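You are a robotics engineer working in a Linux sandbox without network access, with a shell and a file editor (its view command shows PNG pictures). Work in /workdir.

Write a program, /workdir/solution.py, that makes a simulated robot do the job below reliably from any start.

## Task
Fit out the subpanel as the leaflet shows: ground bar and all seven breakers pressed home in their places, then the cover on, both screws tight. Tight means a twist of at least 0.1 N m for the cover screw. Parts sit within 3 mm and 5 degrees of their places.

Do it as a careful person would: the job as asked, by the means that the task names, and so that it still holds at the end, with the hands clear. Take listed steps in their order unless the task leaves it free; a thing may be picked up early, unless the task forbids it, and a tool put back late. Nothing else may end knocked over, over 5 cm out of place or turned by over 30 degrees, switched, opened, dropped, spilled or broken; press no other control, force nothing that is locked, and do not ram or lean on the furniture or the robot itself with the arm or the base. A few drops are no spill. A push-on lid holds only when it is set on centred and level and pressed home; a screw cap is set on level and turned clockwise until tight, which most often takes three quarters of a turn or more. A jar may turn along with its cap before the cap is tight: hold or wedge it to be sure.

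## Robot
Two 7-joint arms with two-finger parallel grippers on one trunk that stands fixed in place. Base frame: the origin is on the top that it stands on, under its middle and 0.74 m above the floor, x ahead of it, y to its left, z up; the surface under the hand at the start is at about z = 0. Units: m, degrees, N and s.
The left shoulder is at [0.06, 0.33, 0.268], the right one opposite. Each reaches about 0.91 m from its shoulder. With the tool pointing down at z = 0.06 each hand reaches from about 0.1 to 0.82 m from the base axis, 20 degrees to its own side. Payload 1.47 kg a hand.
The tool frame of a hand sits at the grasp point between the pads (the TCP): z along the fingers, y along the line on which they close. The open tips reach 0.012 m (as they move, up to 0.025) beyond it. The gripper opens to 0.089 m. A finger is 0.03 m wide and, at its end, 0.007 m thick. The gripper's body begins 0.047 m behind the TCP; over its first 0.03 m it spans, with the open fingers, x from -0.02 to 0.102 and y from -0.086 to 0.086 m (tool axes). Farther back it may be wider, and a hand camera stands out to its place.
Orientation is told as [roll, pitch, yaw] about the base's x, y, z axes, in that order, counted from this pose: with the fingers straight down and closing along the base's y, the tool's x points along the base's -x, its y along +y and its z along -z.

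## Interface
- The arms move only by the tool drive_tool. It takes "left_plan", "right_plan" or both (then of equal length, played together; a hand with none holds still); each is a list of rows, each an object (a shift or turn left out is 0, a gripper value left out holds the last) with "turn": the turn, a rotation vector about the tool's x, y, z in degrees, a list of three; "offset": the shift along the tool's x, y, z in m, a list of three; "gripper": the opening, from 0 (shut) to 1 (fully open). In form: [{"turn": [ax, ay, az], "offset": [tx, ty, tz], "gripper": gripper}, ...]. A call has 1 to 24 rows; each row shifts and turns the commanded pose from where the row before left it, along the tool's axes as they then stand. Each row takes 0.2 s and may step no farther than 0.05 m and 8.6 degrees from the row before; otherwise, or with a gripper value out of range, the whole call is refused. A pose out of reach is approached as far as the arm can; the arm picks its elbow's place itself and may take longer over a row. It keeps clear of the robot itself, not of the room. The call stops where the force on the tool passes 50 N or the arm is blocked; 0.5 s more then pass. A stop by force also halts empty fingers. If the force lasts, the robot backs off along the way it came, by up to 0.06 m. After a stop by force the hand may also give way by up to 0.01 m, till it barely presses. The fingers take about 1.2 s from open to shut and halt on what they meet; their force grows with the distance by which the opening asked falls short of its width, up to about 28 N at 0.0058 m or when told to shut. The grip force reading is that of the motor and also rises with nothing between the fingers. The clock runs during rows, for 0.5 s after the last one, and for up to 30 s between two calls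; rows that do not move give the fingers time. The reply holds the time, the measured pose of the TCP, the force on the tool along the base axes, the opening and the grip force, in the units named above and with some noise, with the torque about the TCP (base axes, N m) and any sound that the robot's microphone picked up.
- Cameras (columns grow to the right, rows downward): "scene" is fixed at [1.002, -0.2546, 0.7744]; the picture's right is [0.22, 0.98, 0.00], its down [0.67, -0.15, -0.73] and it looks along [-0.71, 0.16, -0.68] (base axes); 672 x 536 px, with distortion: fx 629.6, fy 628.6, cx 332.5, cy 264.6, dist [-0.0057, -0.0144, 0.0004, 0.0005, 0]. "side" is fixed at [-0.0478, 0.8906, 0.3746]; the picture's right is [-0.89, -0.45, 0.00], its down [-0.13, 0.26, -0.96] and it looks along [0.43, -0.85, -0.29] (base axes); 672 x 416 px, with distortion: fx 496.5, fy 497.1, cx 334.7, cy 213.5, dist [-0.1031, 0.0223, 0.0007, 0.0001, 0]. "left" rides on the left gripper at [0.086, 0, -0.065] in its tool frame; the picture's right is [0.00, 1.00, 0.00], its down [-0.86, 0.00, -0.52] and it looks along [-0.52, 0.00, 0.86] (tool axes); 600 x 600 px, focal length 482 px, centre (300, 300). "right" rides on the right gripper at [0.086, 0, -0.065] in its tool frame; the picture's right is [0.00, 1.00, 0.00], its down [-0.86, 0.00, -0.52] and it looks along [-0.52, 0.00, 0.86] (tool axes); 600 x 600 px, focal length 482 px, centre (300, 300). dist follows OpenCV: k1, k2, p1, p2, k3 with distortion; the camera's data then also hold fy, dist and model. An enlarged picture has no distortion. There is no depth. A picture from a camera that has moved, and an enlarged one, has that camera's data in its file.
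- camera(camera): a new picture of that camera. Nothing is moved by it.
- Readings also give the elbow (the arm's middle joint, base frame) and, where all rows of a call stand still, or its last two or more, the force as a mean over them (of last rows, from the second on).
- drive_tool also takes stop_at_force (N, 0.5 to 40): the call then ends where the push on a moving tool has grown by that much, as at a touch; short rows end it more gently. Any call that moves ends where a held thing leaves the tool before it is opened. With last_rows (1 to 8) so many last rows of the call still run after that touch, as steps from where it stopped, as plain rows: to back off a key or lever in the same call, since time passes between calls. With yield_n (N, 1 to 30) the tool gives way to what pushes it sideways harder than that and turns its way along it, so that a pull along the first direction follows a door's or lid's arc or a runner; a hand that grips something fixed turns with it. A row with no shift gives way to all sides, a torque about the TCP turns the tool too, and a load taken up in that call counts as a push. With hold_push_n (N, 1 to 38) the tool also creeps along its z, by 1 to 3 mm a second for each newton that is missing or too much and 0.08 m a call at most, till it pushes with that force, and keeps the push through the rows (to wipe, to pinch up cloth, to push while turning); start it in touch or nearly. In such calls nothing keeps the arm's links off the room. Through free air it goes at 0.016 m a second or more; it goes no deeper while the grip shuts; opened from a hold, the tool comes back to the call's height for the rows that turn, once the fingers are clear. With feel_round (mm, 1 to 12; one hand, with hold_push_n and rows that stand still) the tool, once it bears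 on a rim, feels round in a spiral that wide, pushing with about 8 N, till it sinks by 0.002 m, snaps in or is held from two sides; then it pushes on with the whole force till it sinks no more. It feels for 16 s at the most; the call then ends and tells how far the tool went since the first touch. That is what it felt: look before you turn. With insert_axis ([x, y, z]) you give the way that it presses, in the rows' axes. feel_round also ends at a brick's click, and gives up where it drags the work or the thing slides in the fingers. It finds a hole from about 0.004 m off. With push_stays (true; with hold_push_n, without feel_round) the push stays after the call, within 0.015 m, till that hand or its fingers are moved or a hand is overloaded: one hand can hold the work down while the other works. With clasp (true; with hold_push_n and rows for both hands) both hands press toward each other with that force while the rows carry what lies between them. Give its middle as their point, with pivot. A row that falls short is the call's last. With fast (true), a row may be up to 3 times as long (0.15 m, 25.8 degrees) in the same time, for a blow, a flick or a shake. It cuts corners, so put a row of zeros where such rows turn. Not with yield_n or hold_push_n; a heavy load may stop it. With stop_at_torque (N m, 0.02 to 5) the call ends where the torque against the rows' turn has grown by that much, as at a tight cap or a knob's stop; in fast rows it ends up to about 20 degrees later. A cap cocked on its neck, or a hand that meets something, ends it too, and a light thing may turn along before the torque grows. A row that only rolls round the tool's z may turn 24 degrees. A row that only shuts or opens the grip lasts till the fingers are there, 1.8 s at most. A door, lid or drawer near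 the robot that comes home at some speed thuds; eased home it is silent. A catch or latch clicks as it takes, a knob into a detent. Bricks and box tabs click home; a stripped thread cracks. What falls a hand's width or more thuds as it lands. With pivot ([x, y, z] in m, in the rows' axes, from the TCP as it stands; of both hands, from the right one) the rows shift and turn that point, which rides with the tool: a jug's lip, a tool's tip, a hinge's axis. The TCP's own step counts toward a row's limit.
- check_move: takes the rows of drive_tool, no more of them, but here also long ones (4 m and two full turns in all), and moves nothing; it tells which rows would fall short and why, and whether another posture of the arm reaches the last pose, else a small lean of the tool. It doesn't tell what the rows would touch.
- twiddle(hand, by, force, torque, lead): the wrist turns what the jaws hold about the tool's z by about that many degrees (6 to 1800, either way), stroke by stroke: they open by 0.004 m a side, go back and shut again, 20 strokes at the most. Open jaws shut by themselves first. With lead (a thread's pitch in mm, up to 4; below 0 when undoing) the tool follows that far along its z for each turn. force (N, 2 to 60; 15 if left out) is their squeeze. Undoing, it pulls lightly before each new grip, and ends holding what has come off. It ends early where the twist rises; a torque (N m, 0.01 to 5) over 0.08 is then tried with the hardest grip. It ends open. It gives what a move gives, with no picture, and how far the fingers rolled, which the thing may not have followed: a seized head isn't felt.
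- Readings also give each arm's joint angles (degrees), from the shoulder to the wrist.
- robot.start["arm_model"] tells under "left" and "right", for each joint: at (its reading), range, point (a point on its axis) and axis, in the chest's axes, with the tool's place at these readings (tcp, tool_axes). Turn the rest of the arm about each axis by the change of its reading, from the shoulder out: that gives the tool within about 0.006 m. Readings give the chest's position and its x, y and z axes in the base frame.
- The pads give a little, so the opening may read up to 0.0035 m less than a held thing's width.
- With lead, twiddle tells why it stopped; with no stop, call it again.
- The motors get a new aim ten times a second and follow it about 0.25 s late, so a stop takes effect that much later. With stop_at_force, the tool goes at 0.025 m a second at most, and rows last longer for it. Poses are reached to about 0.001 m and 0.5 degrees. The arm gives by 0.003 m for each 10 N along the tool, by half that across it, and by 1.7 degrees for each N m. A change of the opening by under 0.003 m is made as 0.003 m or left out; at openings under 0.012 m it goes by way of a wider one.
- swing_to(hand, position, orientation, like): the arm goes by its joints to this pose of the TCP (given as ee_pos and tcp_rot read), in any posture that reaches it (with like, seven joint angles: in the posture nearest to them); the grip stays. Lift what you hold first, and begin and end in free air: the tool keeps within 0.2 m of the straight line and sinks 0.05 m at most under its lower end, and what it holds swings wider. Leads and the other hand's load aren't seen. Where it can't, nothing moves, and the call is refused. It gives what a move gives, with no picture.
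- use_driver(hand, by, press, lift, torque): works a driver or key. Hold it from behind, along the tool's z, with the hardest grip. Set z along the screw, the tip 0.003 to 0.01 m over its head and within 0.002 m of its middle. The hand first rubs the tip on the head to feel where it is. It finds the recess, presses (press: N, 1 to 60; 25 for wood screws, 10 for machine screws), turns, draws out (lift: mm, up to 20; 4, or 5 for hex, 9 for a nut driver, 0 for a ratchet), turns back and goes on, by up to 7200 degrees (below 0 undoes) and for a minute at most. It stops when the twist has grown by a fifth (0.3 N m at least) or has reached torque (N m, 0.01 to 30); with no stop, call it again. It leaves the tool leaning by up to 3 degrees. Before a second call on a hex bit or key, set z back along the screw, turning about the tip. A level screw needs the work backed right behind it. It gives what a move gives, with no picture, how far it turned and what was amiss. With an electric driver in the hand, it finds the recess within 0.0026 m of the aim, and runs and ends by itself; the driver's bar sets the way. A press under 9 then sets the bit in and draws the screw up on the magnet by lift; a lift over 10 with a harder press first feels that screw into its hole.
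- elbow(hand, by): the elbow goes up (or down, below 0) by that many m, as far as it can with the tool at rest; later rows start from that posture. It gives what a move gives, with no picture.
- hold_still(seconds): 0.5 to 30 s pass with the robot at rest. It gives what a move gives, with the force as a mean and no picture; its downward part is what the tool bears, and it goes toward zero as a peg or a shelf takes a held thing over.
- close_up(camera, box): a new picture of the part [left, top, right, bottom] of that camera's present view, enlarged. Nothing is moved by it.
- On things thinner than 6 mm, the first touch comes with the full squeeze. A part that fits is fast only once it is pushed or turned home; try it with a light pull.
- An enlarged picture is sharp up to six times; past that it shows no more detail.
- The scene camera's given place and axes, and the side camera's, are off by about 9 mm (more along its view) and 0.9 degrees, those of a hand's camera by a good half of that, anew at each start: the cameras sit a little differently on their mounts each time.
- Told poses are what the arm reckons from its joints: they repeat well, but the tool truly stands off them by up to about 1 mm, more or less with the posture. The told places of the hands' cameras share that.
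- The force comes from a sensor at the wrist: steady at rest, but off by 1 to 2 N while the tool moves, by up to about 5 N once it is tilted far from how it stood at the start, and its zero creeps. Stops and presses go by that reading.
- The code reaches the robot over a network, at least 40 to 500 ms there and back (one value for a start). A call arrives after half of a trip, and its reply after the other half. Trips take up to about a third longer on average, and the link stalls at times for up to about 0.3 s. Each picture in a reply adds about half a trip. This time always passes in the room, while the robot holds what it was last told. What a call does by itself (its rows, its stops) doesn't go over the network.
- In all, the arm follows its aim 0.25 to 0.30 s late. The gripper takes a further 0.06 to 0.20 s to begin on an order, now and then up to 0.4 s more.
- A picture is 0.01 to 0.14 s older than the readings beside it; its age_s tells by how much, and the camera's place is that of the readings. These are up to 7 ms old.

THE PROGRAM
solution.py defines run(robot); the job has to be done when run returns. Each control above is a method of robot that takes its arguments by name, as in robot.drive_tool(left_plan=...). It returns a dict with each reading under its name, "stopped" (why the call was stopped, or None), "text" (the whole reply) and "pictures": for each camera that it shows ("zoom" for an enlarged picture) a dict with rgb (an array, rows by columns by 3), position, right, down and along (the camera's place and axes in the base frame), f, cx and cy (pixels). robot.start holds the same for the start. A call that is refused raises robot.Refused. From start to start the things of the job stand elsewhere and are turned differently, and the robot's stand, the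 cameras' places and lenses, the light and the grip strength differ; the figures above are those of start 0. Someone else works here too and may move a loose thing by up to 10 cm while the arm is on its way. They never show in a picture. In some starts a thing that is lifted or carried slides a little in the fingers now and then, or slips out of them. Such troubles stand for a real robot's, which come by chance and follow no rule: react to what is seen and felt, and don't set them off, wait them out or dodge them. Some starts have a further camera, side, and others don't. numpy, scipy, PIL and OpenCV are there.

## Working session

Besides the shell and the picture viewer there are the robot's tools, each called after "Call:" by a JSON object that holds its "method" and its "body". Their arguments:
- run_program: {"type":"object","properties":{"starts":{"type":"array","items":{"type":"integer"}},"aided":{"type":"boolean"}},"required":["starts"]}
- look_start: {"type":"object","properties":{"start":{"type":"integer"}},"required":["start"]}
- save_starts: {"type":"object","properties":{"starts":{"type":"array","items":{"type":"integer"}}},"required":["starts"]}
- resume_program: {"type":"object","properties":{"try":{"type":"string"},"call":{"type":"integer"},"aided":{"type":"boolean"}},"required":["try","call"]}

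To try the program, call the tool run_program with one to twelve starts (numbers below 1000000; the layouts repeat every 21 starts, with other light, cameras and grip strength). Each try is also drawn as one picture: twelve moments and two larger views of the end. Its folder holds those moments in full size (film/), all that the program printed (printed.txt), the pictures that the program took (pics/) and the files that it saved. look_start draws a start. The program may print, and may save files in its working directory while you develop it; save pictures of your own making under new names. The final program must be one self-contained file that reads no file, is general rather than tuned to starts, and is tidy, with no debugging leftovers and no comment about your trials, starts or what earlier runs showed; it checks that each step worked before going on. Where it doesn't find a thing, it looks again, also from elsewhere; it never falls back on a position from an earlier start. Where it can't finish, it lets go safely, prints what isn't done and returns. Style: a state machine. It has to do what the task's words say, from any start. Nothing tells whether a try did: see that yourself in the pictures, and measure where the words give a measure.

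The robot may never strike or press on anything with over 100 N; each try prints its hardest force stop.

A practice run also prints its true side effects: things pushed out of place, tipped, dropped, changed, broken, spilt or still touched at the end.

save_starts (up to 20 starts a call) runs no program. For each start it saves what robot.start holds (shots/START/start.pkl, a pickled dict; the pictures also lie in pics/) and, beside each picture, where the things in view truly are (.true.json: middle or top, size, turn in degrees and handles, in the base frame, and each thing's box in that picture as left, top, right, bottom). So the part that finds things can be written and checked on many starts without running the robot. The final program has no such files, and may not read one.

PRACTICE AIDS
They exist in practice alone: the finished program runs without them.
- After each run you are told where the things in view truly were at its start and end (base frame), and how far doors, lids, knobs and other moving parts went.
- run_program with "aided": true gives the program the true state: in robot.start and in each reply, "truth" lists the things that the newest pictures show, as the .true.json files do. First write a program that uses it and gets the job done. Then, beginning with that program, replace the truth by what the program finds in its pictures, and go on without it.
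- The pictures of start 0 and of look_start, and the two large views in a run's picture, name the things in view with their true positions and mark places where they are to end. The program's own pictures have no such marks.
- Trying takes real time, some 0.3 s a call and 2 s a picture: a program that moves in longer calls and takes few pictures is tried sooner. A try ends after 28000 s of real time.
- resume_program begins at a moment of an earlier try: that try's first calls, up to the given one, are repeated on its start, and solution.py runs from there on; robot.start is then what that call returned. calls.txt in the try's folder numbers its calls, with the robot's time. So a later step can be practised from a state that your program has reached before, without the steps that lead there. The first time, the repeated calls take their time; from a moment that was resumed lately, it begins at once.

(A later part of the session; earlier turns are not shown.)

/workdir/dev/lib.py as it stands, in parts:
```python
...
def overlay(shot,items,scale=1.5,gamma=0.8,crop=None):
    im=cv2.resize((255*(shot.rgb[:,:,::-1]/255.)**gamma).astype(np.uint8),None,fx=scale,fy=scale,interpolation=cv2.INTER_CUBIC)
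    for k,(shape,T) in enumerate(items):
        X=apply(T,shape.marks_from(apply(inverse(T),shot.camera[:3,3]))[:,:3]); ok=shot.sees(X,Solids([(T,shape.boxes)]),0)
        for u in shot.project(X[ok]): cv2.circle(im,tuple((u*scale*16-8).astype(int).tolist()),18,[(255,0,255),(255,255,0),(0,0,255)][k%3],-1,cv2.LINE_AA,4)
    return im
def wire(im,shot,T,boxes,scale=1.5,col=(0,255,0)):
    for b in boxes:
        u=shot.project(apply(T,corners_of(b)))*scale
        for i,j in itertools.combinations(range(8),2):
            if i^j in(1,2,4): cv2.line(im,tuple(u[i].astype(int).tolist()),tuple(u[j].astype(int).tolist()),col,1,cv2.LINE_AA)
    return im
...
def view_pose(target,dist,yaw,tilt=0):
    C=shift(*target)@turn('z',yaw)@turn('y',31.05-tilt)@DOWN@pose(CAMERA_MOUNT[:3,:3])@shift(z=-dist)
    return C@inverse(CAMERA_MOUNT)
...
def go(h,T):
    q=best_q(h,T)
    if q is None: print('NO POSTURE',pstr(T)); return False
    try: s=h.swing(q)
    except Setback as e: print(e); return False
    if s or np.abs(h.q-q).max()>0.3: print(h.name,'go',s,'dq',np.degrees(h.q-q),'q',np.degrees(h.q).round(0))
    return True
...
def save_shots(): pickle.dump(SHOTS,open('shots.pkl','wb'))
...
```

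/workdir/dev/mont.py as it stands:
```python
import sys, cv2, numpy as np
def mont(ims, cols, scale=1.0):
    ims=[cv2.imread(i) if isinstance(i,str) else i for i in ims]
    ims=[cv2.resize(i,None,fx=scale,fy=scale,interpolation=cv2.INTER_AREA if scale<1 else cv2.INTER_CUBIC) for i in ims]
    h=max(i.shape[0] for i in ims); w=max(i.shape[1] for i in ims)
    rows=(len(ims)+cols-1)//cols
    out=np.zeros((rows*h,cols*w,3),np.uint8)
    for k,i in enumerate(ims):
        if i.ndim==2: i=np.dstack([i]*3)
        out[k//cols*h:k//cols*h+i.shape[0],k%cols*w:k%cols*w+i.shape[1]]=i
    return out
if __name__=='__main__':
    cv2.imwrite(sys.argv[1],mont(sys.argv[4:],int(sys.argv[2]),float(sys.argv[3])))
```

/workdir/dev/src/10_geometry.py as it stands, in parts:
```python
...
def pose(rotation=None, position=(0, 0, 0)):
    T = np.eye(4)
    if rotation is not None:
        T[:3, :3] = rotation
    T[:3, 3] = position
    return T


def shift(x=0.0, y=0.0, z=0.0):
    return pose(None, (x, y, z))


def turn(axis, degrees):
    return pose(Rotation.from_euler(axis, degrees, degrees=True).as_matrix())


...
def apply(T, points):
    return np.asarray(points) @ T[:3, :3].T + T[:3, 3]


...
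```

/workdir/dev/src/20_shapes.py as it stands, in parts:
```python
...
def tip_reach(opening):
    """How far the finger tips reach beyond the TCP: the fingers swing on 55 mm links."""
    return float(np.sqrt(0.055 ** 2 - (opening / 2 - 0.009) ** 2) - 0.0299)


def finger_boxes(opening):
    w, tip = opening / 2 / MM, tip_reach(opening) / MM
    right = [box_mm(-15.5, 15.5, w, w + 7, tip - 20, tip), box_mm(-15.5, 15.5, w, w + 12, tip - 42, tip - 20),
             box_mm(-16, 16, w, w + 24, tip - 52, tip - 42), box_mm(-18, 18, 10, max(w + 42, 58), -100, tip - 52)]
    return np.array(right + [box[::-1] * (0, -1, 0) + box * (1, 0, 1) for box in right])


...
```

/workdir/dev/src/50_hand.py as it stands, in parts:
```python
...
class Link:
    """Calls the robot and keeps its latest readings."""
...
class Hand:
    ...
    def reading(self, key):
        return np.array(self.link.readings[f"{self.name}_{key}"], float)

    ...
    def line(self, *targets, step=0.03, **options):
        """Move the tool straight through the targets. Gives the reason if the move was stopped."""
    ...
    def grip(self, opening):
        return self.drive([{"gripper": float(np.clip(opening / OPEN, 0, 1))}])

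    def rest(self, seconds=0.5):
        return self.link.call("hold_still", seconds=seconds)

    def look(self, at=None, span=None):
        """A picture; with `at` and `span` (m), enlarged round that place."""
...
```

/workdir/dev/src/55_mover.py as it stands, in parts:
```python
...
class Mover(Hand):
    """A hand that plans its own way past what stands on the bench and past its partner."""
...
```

```bash
cd /workdir/dev; cat src/45_world.py src/48_grasps.py src/50_hand.py src/55_mover.py
```

```text
# ------------------------------------------------------------------------------------------------
# What is known of the bench
# ------------------------------------------------------------------------------------------------

def column(radius, low, high):
    """Three boxes that enclose an upright cylinder (mm)."""
    return np.array([box_mm(-a * radius, a * radius, -b * radius, b * radius, low, high)
                     for a, b in ((1, 0.5), (0.5, 1), (0.87, 0.87))])


def slab(height):
    return np.eye(4), [box_mm(-400, 1100, -1400, 1400, -100, height / MM)]


TRUNK = [(np.eye(4), np.vstack([column(50, 0, 75), [box_mm(-110, 85, -30, 30, 70, 125)]])),
         (shift(z=0.1) @ turn("y", -12), column(26, 0, 900))]
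ARM_BASE = np.vstack([column(64, 0, 15), column(52, 0, 190), column(80, 190, 340),
                      [box_mm(-105, 0, -35, 35, 0, 75)]])


class World:
    def __init__(self, shoulders):
        self.robot = TRUNK + [(shift(*shoulder[:2]), ARM_BASE) for shoulder in shoulders]
        self.panel = self.leaflet = None
        self.fitted = []
        self.loose = []

    def things(self):
        return [thing for thing in (self.panel, self.leaflet) if thing] + self.fitted + self.loose

    def blockers(self, without=None):
        """What may stand between a camera and the bench."""
        return self.robot + [thing.solid for thing in self.things() if thing is not without]

    def keep_out(self):
        """Space that belongs to the neighbouring work, or that has not been looked at yet."""
        if self.leaflet is None:
            return [box_mm(0, 1100, -1400, 1400, 0, 150), box_mm(470, 1100, -1400, 1400, 0, 270)]
        y = self.panel.middle[1] / MM
        return [box_mm(730, 1100, -1400, y + 280, 0, 250), box_mm(130, 730, -1400, y - 530, 0, 150),
                box_mm(500, 730, -1400, y - 480, 0, 270)]

    def obstacles(self, without=None):
        return [(np.eye(4), self.keep_out())] + self.blockers(without)

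    def on_the_way(self):
        """The obstacles for a hand that is under way: small things may lie anywhere on the bench."""
        return self.obstacles() + [slab(0.04)]


# ------------------------------------------------------------------------------------------------
# The ways to hold each part
# ------------------------------------------------------------------------------------------------

class Grasp(NamedTuple):
    G: np.ndarray           # the tool's pose in the thing's frame
    width: float
    cost: float = 0.0
    play: float = 0.014     # by how much the fingers open beyond the width

    @property
    def opening(self):
        return min(self.width + self.play, OPEN)


def pinches(closing, width, centre, approaches, depths, cost=0.0, aside=0.0):
    """Grasps across an axis, in mm and degrees, with the camera on either side.

    The `approaches` are turns about that axis, counted from straight down (from y, if it is z).
    The tips end `depths` past the centre and `aside` from it. A shallower hold costs more.
    """
    y, first = np.eye(3)["xyz".index(closing)], np.array((0, 1, 0) if closing == "z" else (0, 0, -1))
    grasps = []
    for angle, depth in itertools.product(approaches, depths):
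        z = turn(closing, angle)[:3, :3] @ first
        x = np.cross(y, z)
        G = pose(np.array([x, y, z]).T, (np.array(centre) + depth * z + aside * x) * MM - tip_reach(width * MM) * z)
        grasps += [Grasp(G @ turn("z", way), width * MM, cost + 0.3 * depths.index(depth)) for way in (0, 180)]
    return grasps


def breaker_grasps(shape):
    """Final: by the ends of the cap, tips on the shoulders and clear of the slot before."""
    thickness = np.ptp(shape.bounds[:, 1]) / MM
    final = pinches("x", 40, (0, -3.5, 45.2), [0], [0])
    sideways = [angle + lean for angle in (90, 270) for lean in (0, -15, 15, -30, 30, -45, 45)]
    upright = [angle + lean for angle in (0, 180) for lean in (0, -15, 15, -30, 30)]
    others = (pinches("x", 74, (0, 0, 23), [0, 180] + sideways, [2, -3, -thickness / 4 - 2])
              + pinches("y", thickness, (0, 0, 23), range(0, 360, 30), [0, -10])
              + pinches("z", 59.8, (14, 0, 29.9), [0, 180], [2, -3], 1.0)
              + [grasp for x in (-37, 37) for grasp in pinches("z", 45, (x, 0, 22.5), upright, [2, -3], 2.0)])
    return final, others


def bar_grasps():
    """Final: from above by its upper half, which leaves room beside the panel's wall."""
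    final = [grasp for y in (0, -18, 18) for grasp in pinches("x", 12, (0, y, 8), [0], [0], abs(y) / 30)]
    others = pinches("x", 12, (0, 0, 8), [90, 270], [-33], 1.0) + pinches("z", 16, (0, 0, 8), [0, 180], [-33], 1.0)
    for y in (0, -20, 20, -38, 38):
        others += pinches("x", 12, (0, y, 8), [0, 180], [6], abs(y) / 25)
        others += pinches("z", 16, (0, y, 8), [90, 270], [4.3], abs(y) / 25)
        others += pinches("z", 16, (0, y, 8), [70, 110, 250, 290], [-1], 1 + abs(y) / 25)
    return final, others


def screw_grasps():
    """It is picked by the head with the shank standing out, taken by the shank, then by the head from behind."""
    final = [grasp for axis in "xy" for grasp in pinches(axis, 10.5, (0, 0, 19.5), [0], [0])]
    others = pinches("y", 5.2, (0, 0, 10), [180], [0])
    for lean in (0, 10, 20, 30):
        others += pinches("y", 10.5, (0, 0, 22), [-81.3 - lean], [4.5, 3.6, 2.7], lean / 20, -10.5)
    return final, others


DRAWN_BACK = np.array([shift(z=-z) for z in (0, 0.012, 0.025, 0.045)])


class Holds:
    """A part's grasps: the `final` ones in which it can be fitted, and the `others`."""

    def __init__(self, shape, final, others=()):
        own = Solids([(np.eye(4), shape.boxes)])
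        self.final = final
        self.others = [grasp for grasp in others
                       if own.gap_to_boxes(grasp.G @ DRAWN_BACK, hand_boxes(grasp.width + 2 * MM)).min() > 0]

    def is_final(self, grasp):
        return any(distance(grasp.G, final.G) < 3.5 * MM and angle_between(grasp.G, final.G) < 7 for final in self.final)

    @staticmethod
    def beside(held, grasps, gap=3 * MM):
        """Those grasps that the other hand can take while one holds, and that let that one draw back."""
        staying = Solids([(held.G, hand_boxes(held.width))])
        leaving = Solids([(held.G @ back, hand_boxes(held.opening)) for back in DRAWN_BACK])
        return [grasp for grasp in grasps
                if staying.gap_to_boxes(grasp.G @ DRAWN_BACK, hand_boxes(grasp.opening), 2 * gap).min() > gap
                and leaving.gap_to_boxes(grasp.G[None], hand_boxes(grasp.width), 2 * gap).min() > gap]

    def vices(self):
        """The grasps from which the other hand can take a final one."""
        return [grasp for grasp in self.others if self.beside(grasp, self.final)]


HOLDS = {colour: Holds(SHAPES[colour], *breaker_grasps(SHAPES[colour])) for colour in ("red", "yellow", "blue", "green")}
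HOLDS["bar"] = Holds(SHAPES["bar"], *bar_grasps())
HOLDS["screw"] = Holds(SHAPES["screw"], *screw_grasps())
HOLDS["cover"] = Holds(SHAPES["cover"], pinches("x", 13.5, (45, 0, 4), [0], [0]))
# ------------------------------------------------------------------------------------------------
# The robot's controls
# ------------------------------------------------------------------------------------------------

class Setback(Exception):
    """A step did not work as planned; the state machine looks again and tries anew."""


class Link:
    """Calls the robot and keeps its latest readings."""

    def __init__(self, robot):
        self.robot = robot
        self.readings = dict(robot.start)

    def call(self, control, **arguments):
        try:
            reply = getattr(self.robot, control)(**arguments)
        except self.robot.Refused as refusal:
            raise Setback(f"{control} was refused: {refusal}") from None
        if "time_s" in reply:
            self.readings = reply
        return reply


class Hand:
    """One arm with its gripper and camera."""

    def __init__(self, link, name):
        self.link, self.name = link, name
        self.arm = Arm(name, link.robot.start)
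        self.mount = CAMERA_MOUNT.copy()
        self.calibrated = False
        self.aim = None

    def reading(self, key):
        return np.array(self.link.readings[f"{self.name}_{key}"], float)

    @property
    def tool(self):
        return shift(*self.reading("ee_pos")) @ turn("xyz", self.reading("tcp_rot")) @ DOWN

    @property
    def q(self):
        return np.radians(self.reading("joint angles"))

    @property
    def opening(self):
        return float(self.reading("opening"))

    @property
    def commanded(self):
        """The pose from which the next rows count: the last aim, as long as the tool is near it."""
        tool = self.tool
        if self.aim is None or distance(self.aim, tool) > 3 * MM or angle_between(self.aim, tool) > 1.5:
            return tool
        return self.aim

    def drive(self, rows, **options):
        reply = self.link.call("drive_tool", **{f"{self.name}_plan": rows}, **options)
        if reply["stopped"] or "hold_push_n" in options or "yield_n" in options:
            self.aim = None
        return reply

    def rows_through(self, targets, step=0.03):
        rows, here = [], self.commanded
        for target in targets:
            count = int(max(distance(here, target) / step, angle_between(here, target) / 7.5)) + 1
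            poses = [between(here, target, k / count) for k in range(count + 1)]
            for a, b in zip(poses, poses[1:]):
                move = inverse(a) @ b
                spin = Rotation.from_matrix(move[:3, :3]).as_rotvec(degrees=True)
                rows.append({"offset": move[:3, 3].tolist(), "turn": spin.tolist()})
            here = target
        return rows

    def line(self, *targets, step=0.03, **options):
        """Move the tool straight through the targets. Gives the reason if the move was stopped."""
        rows = self.rows_through(targets, step)
        for first in range(0, len(rows), 24):
            stopped = self.drive(rows[first:first + 24], **options)["stopped"]
            if stopped:
                return stopped
        self.aim = targets[-1]
        return None

    def swing(self, q):
        """Go to a posture by the joints."""
        T = self.arm.layout(q[None])[0][0]
        angles = Rotation.from_matrix((T @ DOWN)[:3, :3]).as_euler("xyz", degrees=True)
        stopped = self.link.call("swing_to", hand=self.name, position=T[:3, 3].tolist(),
                                 orientation=angles.tolist(), like=np.degrees(q).tolist())["stopped"]
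        self.aim = None if stopped else T
        return stopped

    def grip(self, opening):
        return self.drive([{"gripper": float(np.clip(opening / OPEN, 0, 1))}])

    def rest(self, seconds=0.5):
        return self.link.call("hold_still", seconds=seconds)

    def look(self, at=None, span=None):
        """A picture; with `at` and `span` (m), enlarged round that place."""
        if at is not None:
            local = apply(inverse(self.tool @ self.mount), at)
            focal = self.link.robot.start["pictures"][self.name]["f"]
            half = float(np.clip(focal * span / 2 / local[2], 50, 300))
            middle = np.clip(300 + focal * local[:2] / local[2], half, 600 - half)
            box = np.round(np.r_[middle - half, middle + half]).astype(int).tolist()
            picture = self.link.call("close_up", camera=self.name, box=box)["pictures"]["zoom"]
        else:
            picture = self.link.call("camera", camera=self.name)["pictures"][self.name]
        return Shot(picture, self, self.reading("ee_pos"), self.opening)


# ------------------------------------------------------------------------------------------------
# Free postures, and ways between them
# ------------------------------------------------------------------------------------------------

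MARGIN = 0.03       # the gap kept from everything on the way


class Mover(Hand):
    """A hand that plans its own way past what stands on the bench and past its partner."""

    def __init__(self, link, name):
        super().__init__(link, name)
        self.world = self.partner = None
        self.load = self.grasp = None
        self.dice = np.random.default_rng(0)

    def links(self, q):
        centres, radius = self.arm.layout(q[None])[1][0], self.arm.ball_radius
        return np.eye(4), np.stack([centres - 0.9 * radius[:, None], centres + 0.9 * radius[:, None]], 1)

    def body(self, q=None):
        tool = self.tool if q is None else self.arm.layout(q[None])[0][0]
        held = [(tool @ inverse(self.grasp.G), self.load.shape.boxes)] if self.load else []
        return [self.links(self.q if q is None else q), (tool, hand_boxes(self.opening)), *held]

    def in_view(self):
        return [self.links(self.q), *self.partner.body()[:2]]

    def arm_gap(self, q, room):
        """For each posture, how near the arm's links come to the room or to its own hand."""
        T, balls = self.arm.layout(q)
        radius = self.arm.ball_radius
        upper = np.einsum("nki,nij->nkj", balls[:, :6] - T[:, None, :3, 3], T[:, :3, :3])
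        own = Solids([(np.eye(4), hand_boxes(OPEN)[:-1])]).gap_to_points(upper) - radius[:6] + 0.02
        return np.hstack([room.gap_to_points(balls[:, 3:]) - radius[3:], own]).min(1)

    def hand_gap(self, T, room, opening=None):
        """For each pose of the tool, how near the hand and its load come to the room."""
        gaps = [room.gap_to_boxes(T, hand_boxes(self.opening if opening is None else opening))]
        if self.load:
            gaps.append(room.gap_to_boxes(T @ inverse(self.grasp.G), self.load.shape.boxes))
        return np.hstack(gaps).min(1)

    def clearance(self, q, room):
        return np.minimum(self.arm_gap(q, room), self.hand_gap(self.arm.layout(q)[0], room))

    def postures(self, targets, room, then=None):
        """For each target the easiest posture with the arm clear, and its cost (infinite if there is none).

        With `then`, the arm also has to get from there to these poses.
        """
        swivels = (0, 0.7, -0.7, 1.4, -1.4)
        q = np.vstack([self.arm.seeds(np.asarray(targets), swivel) for swivel in swivels])
        cost, first = np.zeros(len(q)), None
        for goals in (targets,) if then is None else (targets, then):
            q, reached = self.arm.solve(np.tile(goals, (len(swivels), 1, 1)), q)
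            gaps = self.arm_gap(q, room)
            strain = self.arm.strain(q) + 30 * np.maximum(MARGIN - gaps, 0)
            cost = np.maximum(cost, np.where(reached & (gaps > 0.008), strain, np.inf))
            first = q if first is None else first
        cost = (cost + 0.08 * np.linalg.norm(first - self.q, axis=1)).reshape(len(swivels), -1)
        best = cost.argmin(0), np.arange(len(targets))
        return first.reshape(len(swivels), -1, 7)[best], cost[best]

    def route(self, goal, room):
        """Postures to swing through: the shortest chain of free legs among some likely stops."""
        ends = np.array([self.q, goal])
        tools = self.arm.layout(ends)[0]
        end_gaps = self.clearance(ends, room)

        def free(a, b):
            q = np.linspace(a, b, int(np.abs(a - b).max() / 0.05) + 3)
            away = np.linalg.norm(self.arm.layout(q)[0][:, None, :3, 3] - tools[:, :3, 3], axis=2)
            needed = np.minimum(end_gaps - 0.3 * np.abs(end_gaps) - 0.002 + 0.2 * away, MARGIN).min(1)
            return (self.clearance(q, room) >= needed).all()

        if free(*ends):
            return [goal]
        drawn_back = [move for T in tools for back in (0.06, 0.15) for move in (T @ shift(z=-back), raised(T, back))]
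        stops = self.arm.solve(np.array(drawn_back), np.repeat(ends, 4, axis=0))[0]
        blends = ends[0] + self.dice.random((80, 1)) * (ends[1] - ends[0]) + self.dice.normal(0, 0.35, (80, 7))
        stops = np.vstack([stops, np.clip(blends - (0, 0.4, 0, 0, 0, 0, 0), *(self.arm.limits.T * 0.95))])
        usable = self.arm.strain(stops) < max(self.arm.strain(ends).max() + 1, 5)
        nodes = np.vstack([ends, stops[usable & (self.clearance(stops, room) > min(end_gaps.min(), MARGIN))]])
        length = np.linalg.norm(nodes[:, None] - nodes, axis=2) + 0.5
        checked = set()
        while len(checked) < 250:
            before = dijkstra(length, indices=0, return_predecessors=True)[1]
            if before[1] < 0:
                break
            chain = [1]
            while chain[0] != 0:
                chain.insert(0, before[chain[0]])
            for leg in zip(chain, chain[1:]):
                if leg not in checked:
                    checked.add(leg)
                    if not free(*nodes[list(leg)]):
                        length[leg] = 0
                        break
            else:
                return list(nodes[chain[1:]])
        return None

    def swing_along(self, goal):
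        """One leg, cut into pieces that swing_to takes as straight enough."""
        path = np.linspace(self.q, goal, 13)
        points = self.arm.layout(path)[0][:, :3, 3]
        bow = np.linalg.norm(points - np.linspace(points[0], points[-1], 13), axis=1).max()
        if bow > 0.15 or min(points[0, 2], points[-1, 2]) - points[:, 2].min() > 0.035:
            self.swing_along(path[6])
            self.swing_along(goal)
        else:
            self.swing(goal)

    def travel(self, goal, meeting=False):
        """Go to a posture. Unless the hands are to meet, the partner makes way if it has to."""
        partner = self.partner.body()
        crowded = not meeting and self.clearance(goal[None], Solids(partner))[0] < MARGIN
        chain = None if crowded else self.route(goal, Solids(self.world.on_the_way() + partner))
        if chain is None and not meeting:
            self.partner.park()
            chain = self.route(goal, Solids(self.world.on_the_way() + self.partner.body()))
        if chain is None:
            raise Setback(f"the {self.name} arm finds no free way")
        for stop in chain:
            self.swing_along(stop)

    def park(self):
        side = np.sign(self.arm.shoulder[1])
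        place = shift(0.3, side * 0.55, 0.36) @ turn("z", 180 + side * 40) @ DOWN
        if distance(self.tool, place) > 0.02:
            self.travel(self.postures([place], Solids())[0][0], meeting=True)

    def viewpoint(self, target, away, slants=(0, 15, -15, 31, 45), yaws=range(0, 360, 30), wanted=None):
        """The cost of the best posture from which the camera looks at the target, and that posture.

        A slant is the camera's angle from the vertical; the first one listed is preferred. The
        more of the `wanted` points are in view, the better.
        """
        choices = list(itertools.product(yaws, slants))
        cameras = np.array([shift(*target) @ turn("z", yaw) @ turn("y", CAMERA_LEAN - slant) @ DOWN
                            @ pose(CAMERA_MOUNT[:3, :3]) @ shift(z=-away) for yaw, slant in choices])
        tools, room = cameras @ inverse(CAMERA_MOUNT), Solids(self.world.on_the_way())
        q, cost = self.postures(tools, room)
        cost[self.hand_gap(tools, room, OPEN) < MARGIN / 2] = np.inf
        wanted = target + 0.03 * (CORNERS[::2] - (0.5, 0.5, 0)) if wanted is None else wanted
        for k in np.flatnonzero(np.isfinite(cost)):
            local = apply(inverse(cameras[k]), wanted)
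            blockers = Solids(self.world.blockers() + [self.links(q[k]), (tools[k], finger_boxes(OPEN)[[0, 1, 4, 5]])])
            seen = (np.abs(local[:, :2]).max(1) < 0.58 * local[:, 2]) & ~blockers.hide(wanted, cameras[k, :3, 3])
            cost[k] += 6 * (1 - seen.mean()) + ((choices[k][1] - slants[0]) / 22) ** 2
        return cost.min(), q[cost.argmin()]
```

```bash
cd /workdir/dev; cat src/58_plans.py lib.py fake.py g2.py data.py
```

```text
# ------------------------------------------------------------------------------------------------
# Choosing how to pick a thing up, and where the hands meet to pass it on
# ------------------------------------------------------------------------------------------------

HOVER = 0.06        # how far from a grasp the hand stops for its last look


class Plan(NamedTuple):
    cost: float
    hand: Mover
    grasp: Grasp
    posture: np.ndarray


def cheapest(plans, what):
    best = min(plans, key=lambda plan: plan.cost, default=None)
    if best is None or not np.isfinite(best.cost):
        raise Setback(f"there is no way to {what}")
    return best


def ways_to_pick(hand, thing, clutter, fitters):
    """Plans for the grasps that the hand can lower onto the thing. `fitters` can reach its seat."""
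    holds = HOLDS[thing.kind]
    room, litter = Solids(hand.world.obstacles(without=thing)), Solids([(np.eye(4), clutter)])
    options = []
    for grasp in holds.final + holds.others:
        T = thing.T @ grasp.G
        lean = tilt_of(T @ DOWN)
        if lean > 47 or apply(T, corners_of(finger_boxes(grasp.width)))[..., 2].min() < 0.6 * MM:
            continue
        if holds.is_final(grasp) and hand in fitters:
            handovers = 0
        elif hand.partner in fitters and holds.beside(grasp, holds.final):
            handovers = 1
        else:
            handovers = 2 if any(holds.beside(grasp, [vice]) for vice in holds.vices) else 6
        for narrow in (0.0, 0.006):
            tried = grasp._replace(play=grasp.play - narrow)
            boxes = hand_boxes(tried.opening)
            gap = room.gap_to_boxes(np.array([T, raised(T, HOVER / 2), raised(T, HOVER)]), boxes).min()
            if gap > 1.5 * MM:
                tight = 250 * (narrow + max(0.008 - gap, 0)) + 5 * (litter.gap_to_boxes(T[None], boxes).min() < 1.5 * MM)
                options.append((grasp.cost + lean / 20 + handovers + tight, tried))
    if not options:
        return []
    targets = np.array([thing.T @ grasp.G for _, grasp in options])
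    postures, strains = hand.postures(raised(targets, HOVER), Solids(hand.world.obstacles() + [slab(0)]), targets)
    return [Plan(cost + strain, hand, grasp, q) for (cost, grasp), strain, q in zip(options, strains, postures)]


def plan_meeting(giver, taker, grasps):
    """The giver's posture and the taker's plan for passing the load on with one of these grasps."""
    world, dice, count = giver.world, giver.dice, 30000
    room = Solids(world.on_the_way())
    choice = dice.integers(len(grasps), size=count)
    places = np.tile(np.eye(4), (count, 1, 1))
    places[:, :3, :3] = Rotation.random(count, dice).as_matrix()
    places[:, :3, 3] = dice.uniform((0.2, -0.3, 0.12), (0.45, 0.3, 0.3), (count, 3))
    gives, takes = places @ giver.grasp.G, places @ np.array([grasp.G for grasp in grasps])[choice]

    # Should the load slip, it had better fall a short way, and onto the bench beside the panel.
    aside = np.abs(apply(inverse(world.panel.T), places[:, :3, 3])[:, 1])
    cost = np.array([grasp.cost for grasp in grasps])[choice] + 5 * places[:, 2, 3] + 2 * ((aside < 0.19) | (aside > 0.42))
    rough = cost.copy()
    for hand, T in ((giver, gives), (taker, takes)):
        wrist = T[:, :3, 3] - 0.25 * T[:, :3, 2]
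        rough += 8 * np.linalg.norm(wrist - (0.33, 0.75 * hand.arm.shoulder[1], 0.36), axis=1)
    keep = np.argsort(rough)[:1000]
    keep = keep[(giver.hand_gap(gives[keep], room) > MARGIN / 2) & (taker.hand_gap(takes[keep], room, OPEN) > MARGIN / 2)][:120]
    gives, takes, back = gives[keep], takes[keep], shift(z=-HOVER)
    giving, giver_strain = giver.postures(gives, room, gives @ back)
    taking, taker_strain = taker.postures(takes @ back, room, takes)
    cost = cost[keep] + giver_strain + taker_strain
    for k in np.argsort(cost)[:np.isfinite(cost).sum()]:
        closed_in = taker.arm.solve(takes[k:k + 1], taking[k:k + 1])[0]
        if min(taker.arm_gap(closed_in, Solids(giver.body(giving[k])))[0],
               giver.arm_gap(giving[k:k + 1], Solids(taker.body(closed_in[0])))[0]) > MARGIN / 2:
            return giving[k], Plan(cost[k], taker, grasps[choice[keep[k]]], taking[k])
    raise Setback("the hands find no place to meet")


"""dev loader: execs the source parts into one namespace"""
import glob,os,sys,pickle
sys.path.insert(0,'/workdir/dev')
for _f in sorted(glob.glob('/workdir/dev/src/*.py')):
    exec(compile(open(_f).read(),_f,'exec'))
from mont import mont
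LEAFLET_LEAN=29.8
np.set_printoptions(suppress=True,linewidth=200,precision=2)
class FakeHand:
    def __init__(s,name): s.name=name; s.mount=CAMERA_MOUNT.copy()
def overlay(shot,items,scale=1.5,gamma=0.8,crop=None):
    im=cv2.resize((255*(shot.rgb[:,:,::-1]/255.)**gamma).astype(np.uint8),None,fx=scale,fy=scale,interpolation=cv2.INTER_CUBIC)
    for k,(shape,T) in enumerate(items):
        X=apply(T,shape.marks_from(apply(inverse(T),shot.camera[:3,3]))[:,:3]); ok=shot.sees(X,Solids([(T,shape.boxes)]),0)
        for u in shot.project(X[ok]): cv2.circle(im,tuple((u*scale*16-8).astype(int).tolist()),18,[(255,0,255),(255,255,0),(0,0,255)][k%3],-1,cv2.LINE_AA,4)
    return im
def wire(im,shot,T,boxes,scale=1.5,col=(0,255,0)):
    for b in boxes:
        u=shot.project(apply(T,corners_of(b)))*scale
        for i,j in itertools.combinations(range(8),2):
            if i^j in(1,2,4): cv2.line(im,tuple(u[i].astype(int).tolist()),tuple(u[j].astype(int).tolist()),col,1,cv2.LINE_AA)
    return im
def pstr(T): return f"{T[:3,3]*1000} rpy{Rotation.from_matrix(T[:3,:3]).as_euler('xyz',degrees=True)}"
def view_pose(target,dist,yaw,tilt=0):
    C=shift(*target)@turn('z',yaw)@turn('y',31.05-tilt)@DOWN@pose(CAMERA_MOUNT[:3,:3])@shift(z=-dist)
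    return C@inverse(CAMERA_MOUNT)
def best_q(h,T):
    out=[]
    for sw in(0,.5,-.5,1,-1,1.5,-1.5):
        q,ok=h.arm.solve(T[None],h.arm.seeds(T[None],sw))
        if ok[0]: out.append((h.arm.strain(q)[0]+0.02*np.abs(q[0]-h.q).sum(),q[0]))
    c,q=min(out,key=lambda a:a[0],default=(np.inf,None)); return q if np.isfinite(c) else None
def go(h,T):
    q=best_q(h,T)
    if q is None: print('NO POSTURE',pstr(T)); return False
    try: s=h.swing(q)
    except Setback as e: print(e); return False
    if s or np.abs(h.q-q).max()>0.3: print(h.name,'go',s,'dq',np.degrees(h.q-q),'q',np.degrees(h.q).round(0))
    return True
def brief(h,r,tag=''):
    extra=[l for l in r['text'].split('\n') if not l.startswith(('left_','right_','chest','time_s','left joints','right joints'))]
    print(tag,'t',r.get('time_s'),pstr(h.tool@DOWN),'F',h.reading('wrist_force'),'M',h.reading('torque'),'open',h.opening,h.reading('gripper_force'),extra)
SHOTS=[]
_look=Hand.look
def _l(self,*a,**k):
    s=_look(self,*a,**k); SHOTS.append(dict(rgb=s.rgb,f=s.focal,cx=s.centre[0],cy=s.centre[1],tool=s.tool,opening=self.opening,robot=(s.robot.axes,s.robot.centre,s.robot.half),hand=self.name,mount=self.mount.copy(),t=self.link.readings['time_s'])); return s
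Hand.look=_l
def save_shots(): pickle.dump(SHOTS,open('shots.pkl','wb'))
def load_shots(d,last_mount=True):
    P=pickle.load(open(d+'/shots.pkl','rb')); H={h:FakeHand(h) for h in('left','right')}; out=[]
    for p in P:
        if last_mount: H[p['hand']].mount=p['mount']
        R=(p['tool']@CAMERA_MOUNT)[:3,:3]
        out.append(Shot(dict(p,right=R[:,0],down=R[:,1],along=R[:,2]),H[p['hand']],p['tool'][:3,3],p['opening']))
        if 'robot' in p: out[-1].robot.axes,out[-1].robot.centre,out[-1].robot.half=p['robot']
    return out

def calib_views(h,P,az):
    shots=[]
    for tg,d,yaw,tilt in [((0,0,0),.40,180,0),((0,-.07,0),.36,200,-10),((-.015,.06,0),.34,180,25),((0,0,0),.36,90,-5),((0,0,0),.34,-100,35)]:
        if go(h,view_pose(apply(P,tg),d,yaw+az,tilt)): shots.append(h.look())
    P,sh=calibrate(h,P,shots); print(pstr(P),sh,pstr(inverse(CAMERA_MOUNT)@h.mount)); return P
def best_fit(shape,cands,shots,**k):
    T,sh=max((fit(shape,T,shots,**k) for T in cands),key=lambda a:a[1]); print('fit',pstr(T),round(sh,2)); return T
def first_go(h,Ts):
    c=[(h.arm.strain(q[None])[0],i) for i,q in enumerate(best_q(h,T) for T in Ts) if q is not None]
    i=min(c)[1]; go(h,Ts[i]); return i
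def sheet(S,out='/workdir/v/a.png',cols=4,size=400,items=None):
    ims=[cv2.resize(s.rgb[:,:,::-1] if hasattr(s,'rgb') else s,(size,size),interpolation=cv2.INTER_AREA) for s in S]
    ims=[np.ascontiguousarray(im) for im in ims]
    for k,im in enumerate(ims): cv2.putText(im,str(k if items is None else items[k]),(4,16),0,.5,(0,255,255),1,cv2.LINE_AA)
    while len(ims)%cols: ims.append(np.zeros_like(ims[0]))
    cv2.imwrite(out,np.vstack([np.hstack(ims[i:i+cols]) for i in range(0,len(ims),cols)]))

_swing=Hand.swing
def _sw(self,q):
    q0=self.q
    try: r=_swing(self,q)
    except Setback:
        path=np.linspace(q0,q,13); pts=self.arm.layout(path)[0][:,:3,3]
        print('REFUSED',self.name,np.degrees(q0).round(),'->',np.degrees(q).round(),'from',pts[0],'to',pts[-1],'bow',np.linalg.norm(pts-np.linspace(pts[0],pts[-1],13),axis=1).max().round(2),'zmin',pts[:,2].min().round(3)); raise
    if np.abs(self.q-q).max()>.45: print('swing',self.name,np.degrees(q-q0).round(),'off',np.degrees(self.q-q).round())
    return r
Hand.swing=_sw
from v6 import *
class FakeRobot:
    class Refused(Exception): pass
    def __init__(s,start): s.start=start
def rig(n):
    S,X,sv,W,area=setup(n); link=Link(FakeRobot(X['start'])); L=Mover(link,'left'); R=Mover(link,'right'); L.world=R.world=W; L.partner=R; R.partner=L
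    hands=[h for h in(L,R) if np.linalg.norm(W.panel.middle[:2]-h.arm.shoulder[:2])<.66]
    first={}
    for t in X['truth'].values():
        if t['name']=='steel cover': W.loose.append(Thing('cover',SHAPES['cover'].resting('+z',*t['centre'][:2],t['yaw']+90)))
        if t['name']=='screw block': W.loose.append(Thing('block',SHAPES['block'].resting('+z',*t['centre'][:2],90)))
    close={}
    for s,(tag,tg) in zip(S,X['tags']):
        k={v:k for k,v in KN.items()}.get(tag) or {'ground bar':'bar','cover screw':'screw'}.get(tag)
        if k:
            f=search(k,[s],np.array(tg[:2])+[[-.04],[.04]],W.blockers())
            if f: W.loose+=f; close[f[0]]=s
            else: print(n,'not found',tag,tg)
    for t in truths(X,'cover screw'):
        if not any(th.kind=='screw' and np.linalg.norm(th.middle-t['centre'])<.01 for th in W.loose):
            W.loose+=search('screw',sv,np.array(t['centre'][:2])+[[-.02],[.02]],W.blockers())
    return S,X,W,L,R,hands,close
from fake import *
ORDER=['bar','red','yellow','yellow','blue','green','yellow','blue','cover','screw','screw']
ims=[];lab=[]
for n in map(int,sys.argv[1:]) if sys.argv[1:] else range(21):
    S,X,W,L,R,hands,close=rig(n); line=f'{n:2d}'; t0=time.process_time()
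    cl={th:clutter_near(th.middle,s,W.blockers()) for th,s in close.items()}
    for k in ORDER:
        res=[]
        for th in [t for t in W.loose if t.kind==k]:
            ps=[p for h in hands for p in ways_to_pick(h,th,cl.get(th,[]),hands)]; p=min(ps,key=lambda p:p.cost,default=None)
            res.append((p.cost if p else np.inf,th,p))
        if not res: line+=f' {k[:3]}:NONE'; continue
        c,th,p=min(res,key=lambda r:r[0])
        line+=f" {k[:2]}:{c:.1f}"+(f"{p.hand.name[0]}{p.grasp.width*1000:.0f}" if p else '')+(f"({th.middle[0]:.2f},{th.middle[1]:.2f} q2={np.degrees(p.posture[1]) if p else 0:.0f})" if c>5 else '')
        if c>5 and th in close:
            im=overlay(close[th],[(th.shape,th.T)],1); wire(im,close[th],np.eye(4),cl[th],1,(0,0,255))
            if p: wire(im,close[th],th.T@p.grasp.G,finger_boxes(p.grasp.opening)[[0,4]],1)
            ims.append(im); lab.append(f'{n} {k} {c:.1f}')
        W.loose.remove(th)
    print(line,round(time.process_time()-t0,1),flush=True)
if ims: sheet(ims[:15],cols=5,size=380,items=lab)
import sys; sys.path.insert(0,'/workdir/dev')
from lib import *
def rundir(n): return f'/workdir/runs/015_start{n}' if n<12 else f'/workdir/runs/016_start{n}'
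def load(n):
    d=rundir(n); S=load_shots(d); X=pickle.load(open(d+'/extra.pkl','rb')); return S,X
```

View /workdir/v/a.png

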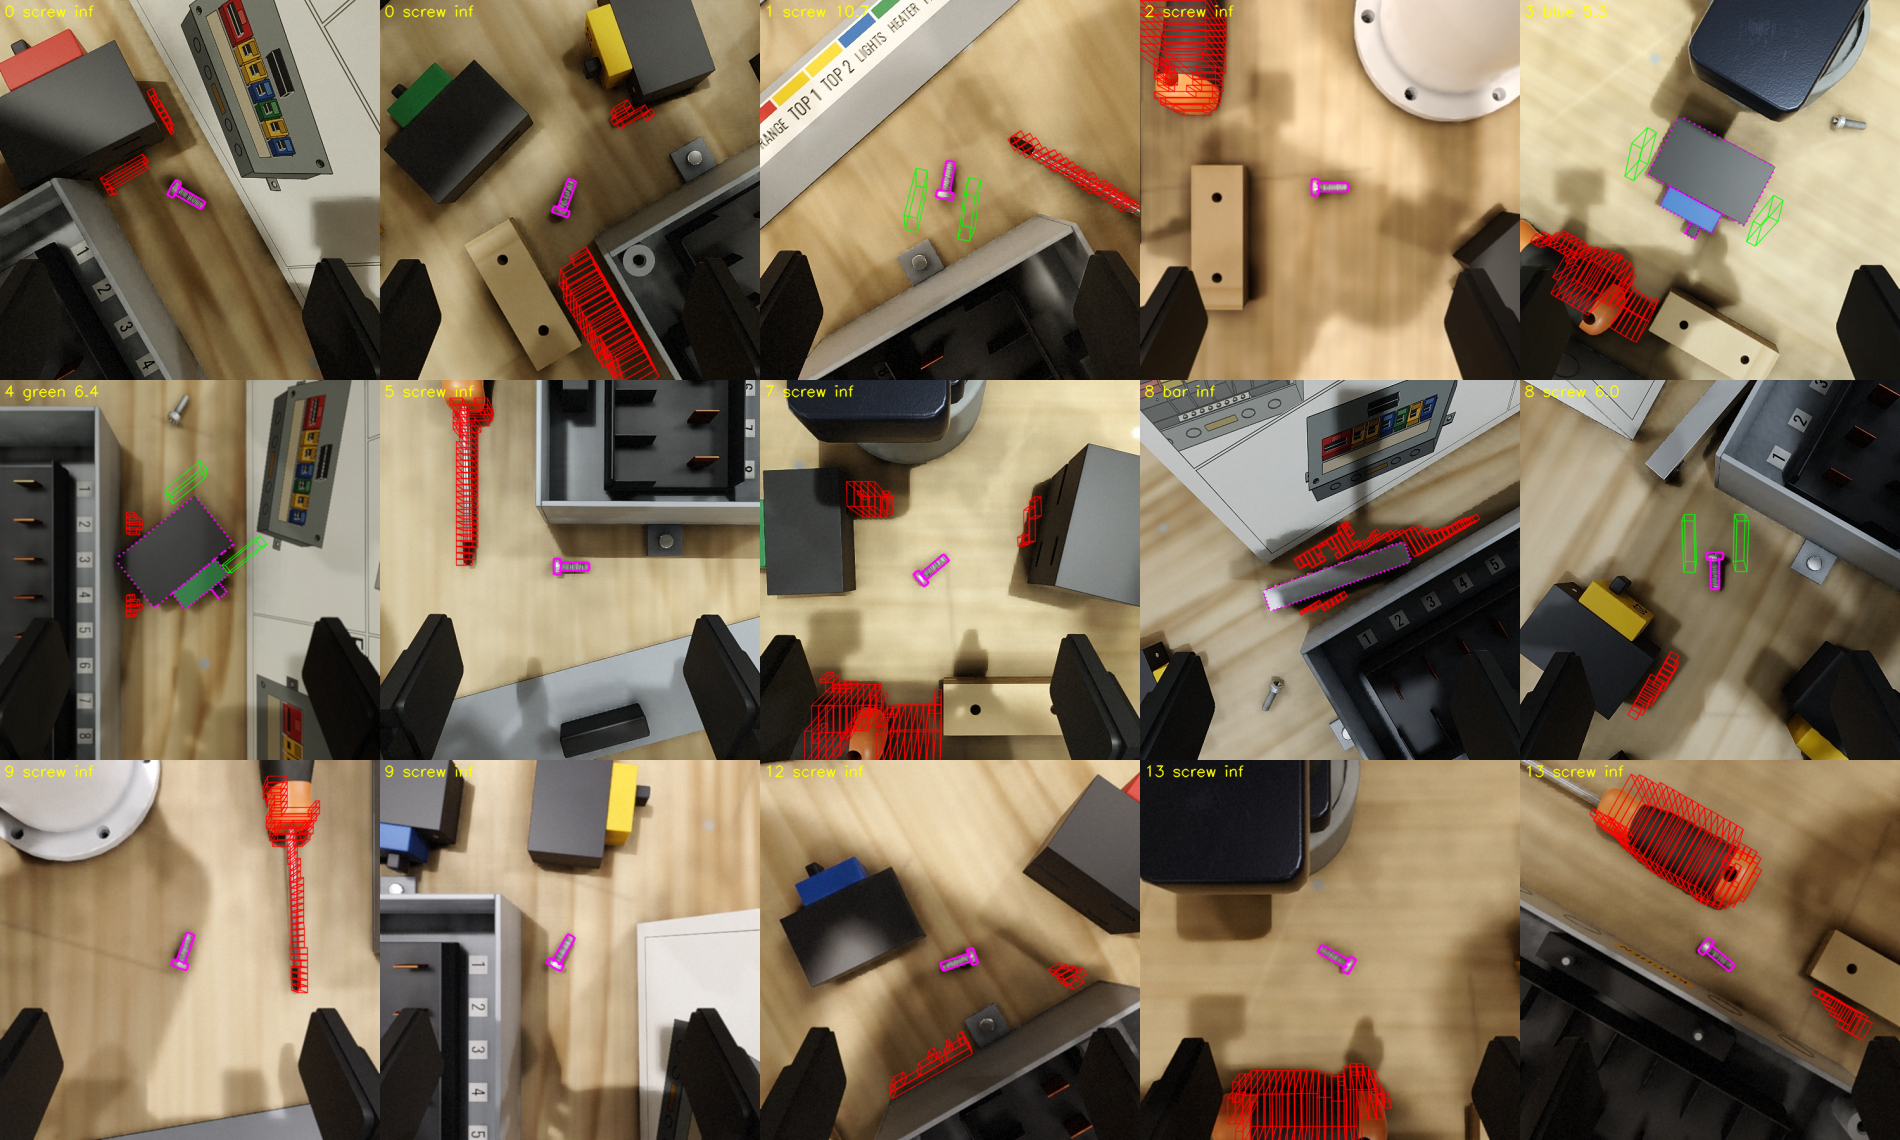

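View /workdir/start0/pics/000_scene.png

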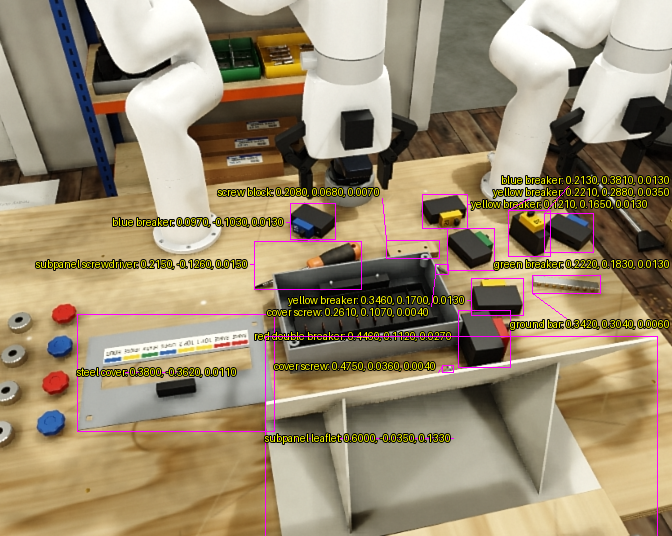

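```bash
cd /workdir/dev; cat v6.py; cat t_collect.py | tail -80; ls ../runs
```

```text
from v2 import *
import lib
KN={'red':'red double breaker','yellow':'yellow breaker','blue':'blue breaker','green':'green breaker'}
def setup(n):
    S,X=load(n); P=panel_of(n,X); cal={s.hand.name for s,t in zip(S,X['tags']) if t[0]=='calib'}
    sv=[s for s,t in zip(S,X['tags']) if t[0]=='survey' and s.hand.name in cal]
    W=World([Arm(h,X['start']).shoulder for h in('left','right')]); W.panel=Thing('panel',P)
    l=truths(X,'subpanel leaflet')[0]; W.leaflet=Thing('leaflet',shift(*l['centre'][:2])@turn('z',l['yaw']+90)@shift(x=-.0965)@turn('y',LEAFLET_LEAN))
    return S,X,sv,W,np.array([[-.02,P[1,3]-.47],[.7,P[1,3]+.52]])
if __name__=='__main__':
  good=[];bad=[];OUT={}
  for n in map(int,sys.argv[1:]) if sys.argv[1:] else range(21):
    S,X,sv,W,area=setup(n); t0=time.process_time(); line=f'{n:2d}'; OUT[n]=[]
    for k in KN:
        LOG.clear(); f=find_breakers(k,sv,area,W.blockers()); tr=np.array([t['centre'] for t in truths(X,KN[k])])
        err=lambda T: np.linalg.norm(tr-apply(T,SHAPES[k].middle),axis=1).min()*1000
        line+=f' |{k[0]} '+' '.join(f"{err(T):.0f}{'XYZ'[np.abs(T[2,:3]).argmax()] if T[2,np.abs(T[2,:3]).argmax()]>0 else 'xyz'[np.abs(T[2,:3]).argmax()]}" for T in f)
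        if len(f)!=dict(red=1,yellow=3,blue=2,green=1)[k]: line+=' MISSING'
        OUT[n]+=[(k,T) for T in f]
        for _,cap,T,sh,c in LOG: (good if err(T)<5 else bad).append((n,k,round(sh,2),*c.round(2).tolist(),round(err(T))))
    print(line,round(time.process_time()-t0,1),flush=True)
  pickle.dump(OUT,open('tp.pkl','wb'))
  print(np.percentile([g[2:5] for g in good],[0,2,10,50],axis=0)); print(sorted(good,key=lambda g:min(g[2:5]))[:8]); print(len(bad),sorted(bad,key=lambda g:-min(g[2:5]))[:10])
import sys; sys.path.insert(0,'/workdir/dev')
from lib import *
import time
def run(robot):
    try: main(robot)
    finally: save_shots(); pickle.dump(dict(truth=TRUTH,start={k:v for k,v in robot.start.items()},tags=TAGS),open('extra.pkl','wb'))
TRUTH={}; TAGS=[]
def main(robot):
    link=Link(robot); L=Mover(link,'left'); R=Mover(link,'right'); W=World([L.arm.shoulder,R.arm.shoulder]); L.world=R.world=W; L.partner=R; R.partner=L
    def note(ts):
        for t in ts: TRUTH[(t['name'],*t['centre'])]=t
    _c=link.call
    def call(c,**a):
        r=_c(c,**a); note(r.get('truth',[])); return r
    link.call=call; note(robot.start['truth'])
    def find(n): return [t for t in TRUTH.values() if t['name']==n]
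    def view(target,away,slants,tag,hands=(L,R),zoom=None,**k):
        o=[(h.viewpoint(np.array(target,float),away,slants,**k),h) for h in hands]; (q,c),h=min(o,key=lambda a:a[0][1])
        if not np.isfinite(c): print('no view',tag,target); return None
        try: h.travel(q)
        except Setback as e: print(tag,target,e); return None
        TAGS.append((tag,tuple(target))); return h.look(*([] if zoom is None else [np.array(target),zoom]))
    import os; n=int(os.getcwd().split('start')[-1])%21
    py=-.06+{0:0,3:0,7:0,11:0,12:0,14:0,10:.1,13:.1,19:.2,1:.3,16:.3,20:.3,2:.4,6:.4,8:.4,9:.4}.get(n,.5)
    W.panel=Thing('panel',shift(.345,py,0))
    for x,y in[(.17,-.36),(.5,-.36),(.5,-.12),(.17,-.12),(.17,.12),(.5,.12),(.5,.36),(.17,.36)]: view((x,py+y,0),.45,(0,15,-15,31,45),'survey',[L if py+y>0 else R])
    l=find('subpanel leaflet')[0]; W.leaflet=Thing('leaflet',shift(*l['centre'][:2])@turn('z',l['yaw']+90)@shift(x=-.0965)@turn('y',LEAFLET_LEAN))
    W.panel.T=shift(find('screw block')[0]['centre'][0]+.137,py,0); print(pstr(W.panel.T))
    print('survey t',link.readings['time_s'])
    for h in(R,L):
        if np.linalg.norm(W.panel.middle[:2]-h.arm.shoulder[:2])>.66: continue
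        az=heading(W.panel.middle-h.arm.shoulder); shots=[]
        for tg,d,yaw,sl in [((0,0,0),.40,180,0),((0,-.07,0),.36,200,-10),((-.015,.06,0),.34,180,25),((0,0,0),.36,90,-5),((0,0,0),.34,-100,35)]:
            s=view(apply(W.panel.T,tg),d,(sl,sl+12,sl-12,sl+24),'calib',(h,),yaws=[az+yaw+a for a in(0,15,-15)])
            if s: shots.append(s)
        P,sh=calibrate(h,W.panel.T,shots); print(h.name,len(shots),pstr(P),round(sh,2),pstr(inverse(CAMERA_MOUNT)@h.mount)); h.calibrated=True
    ts=[t for t in TRUTH.values() if any(k in t['name'] for k in('breaker','cover','ground bar'))]
    for t in sorted(ts,key=lambda t:t['centre'][1]):
        c=np.array(t['centre']); c[:2]+=np.random.default_rng(1).normal(0,.004,2)
        view(c,.36 if t['name']=='steel cover' else .2 if 'screw' in t['name'] else .23,(0,15,-15,31,45),t['name'],[L if c[1]>-.08 or not R.calibrated else R])
    L.park(); R.park(); print('t',link.readings['time_s'],'cpu',time.process_time())
003_start0
004_start0
005_start0
006_start0
007_start14
008_start3
009_start3
010_start3
015_start0
015_start1
015_start10
015_start11
015_start2
015_start3
015_start4
015_start5
015_start6
015_start7
015_start8
015_start9
016_start12
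016_start13
016_start14
016_start15
016_start16
016_start17
016_start18
016_start19
016_start20
```

```bash
cd /workdir/dev
cat > t_finger.py <<'E'
import sys; sys.path.insert(0,'/workdir/dev')
from lib import *
def run(robot):
    try: main(robot)
    finally: save_shots()
def main(robot):
    link=Link(robot); L=Mover(link,'left'); R=Mover(link,'right')
    wall=-.06-.135
    R.grip(.012); w=R.opening; print('opening',w)
    def at(y,ztip,x=.39): return shift(x,y,ztip+tip_reach(w))@turn('z',180)@DOWN
    go(R,at(wall-.06,.15))
    for d in (3,10,16,20,26,32,40,46,50,54):
        z=.058-d*MM; y0=wall-w/2-.012-d*.0007
        R.line(at(y0,.1),at(y0,z)); R.rest()
        s=R.line(at(wall,z),step=.001,stop_at_force=3); R.rest()
        T=R.tool; print(d,'thick',round((wall-T[1,3]-w/2)/MM,1),'F',R.reading('wrist_force'),bool(s))
        R.line(at(y0,z))
    R.line(at(wall-.06,.15))
    # pictures of the left gripper
    TL=shift(.36,.0,.16)@turn('x',-90)@turn('z',0)@DOWN
    go(L,shift(.36,.1,.3)@turn('z',180)@DOWN)
    TL=pose(np.array([[0,0,-1],[1,0,0],[0,-1,0]]).T,(.33,0,.16)); print(np.linalg.det(TL[:3,:3])); go(L,TL)
    go(R,view_pose(apply(TL,(0,0,-.03)),.22,270,0))
    for o in (.089,.06,.035,.02,.005):
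        L.grip(o); L.rest(); s=R.look()
        im=overlay(s,[],1.5); wire(im,s,L.tool,finger_boxes(L.opening),1.5); cv2.imwrite(f'g{int(o*1000):02d}.png',im)
E
cp t_finger.py ../solution.py
```

```text
(no output)
```

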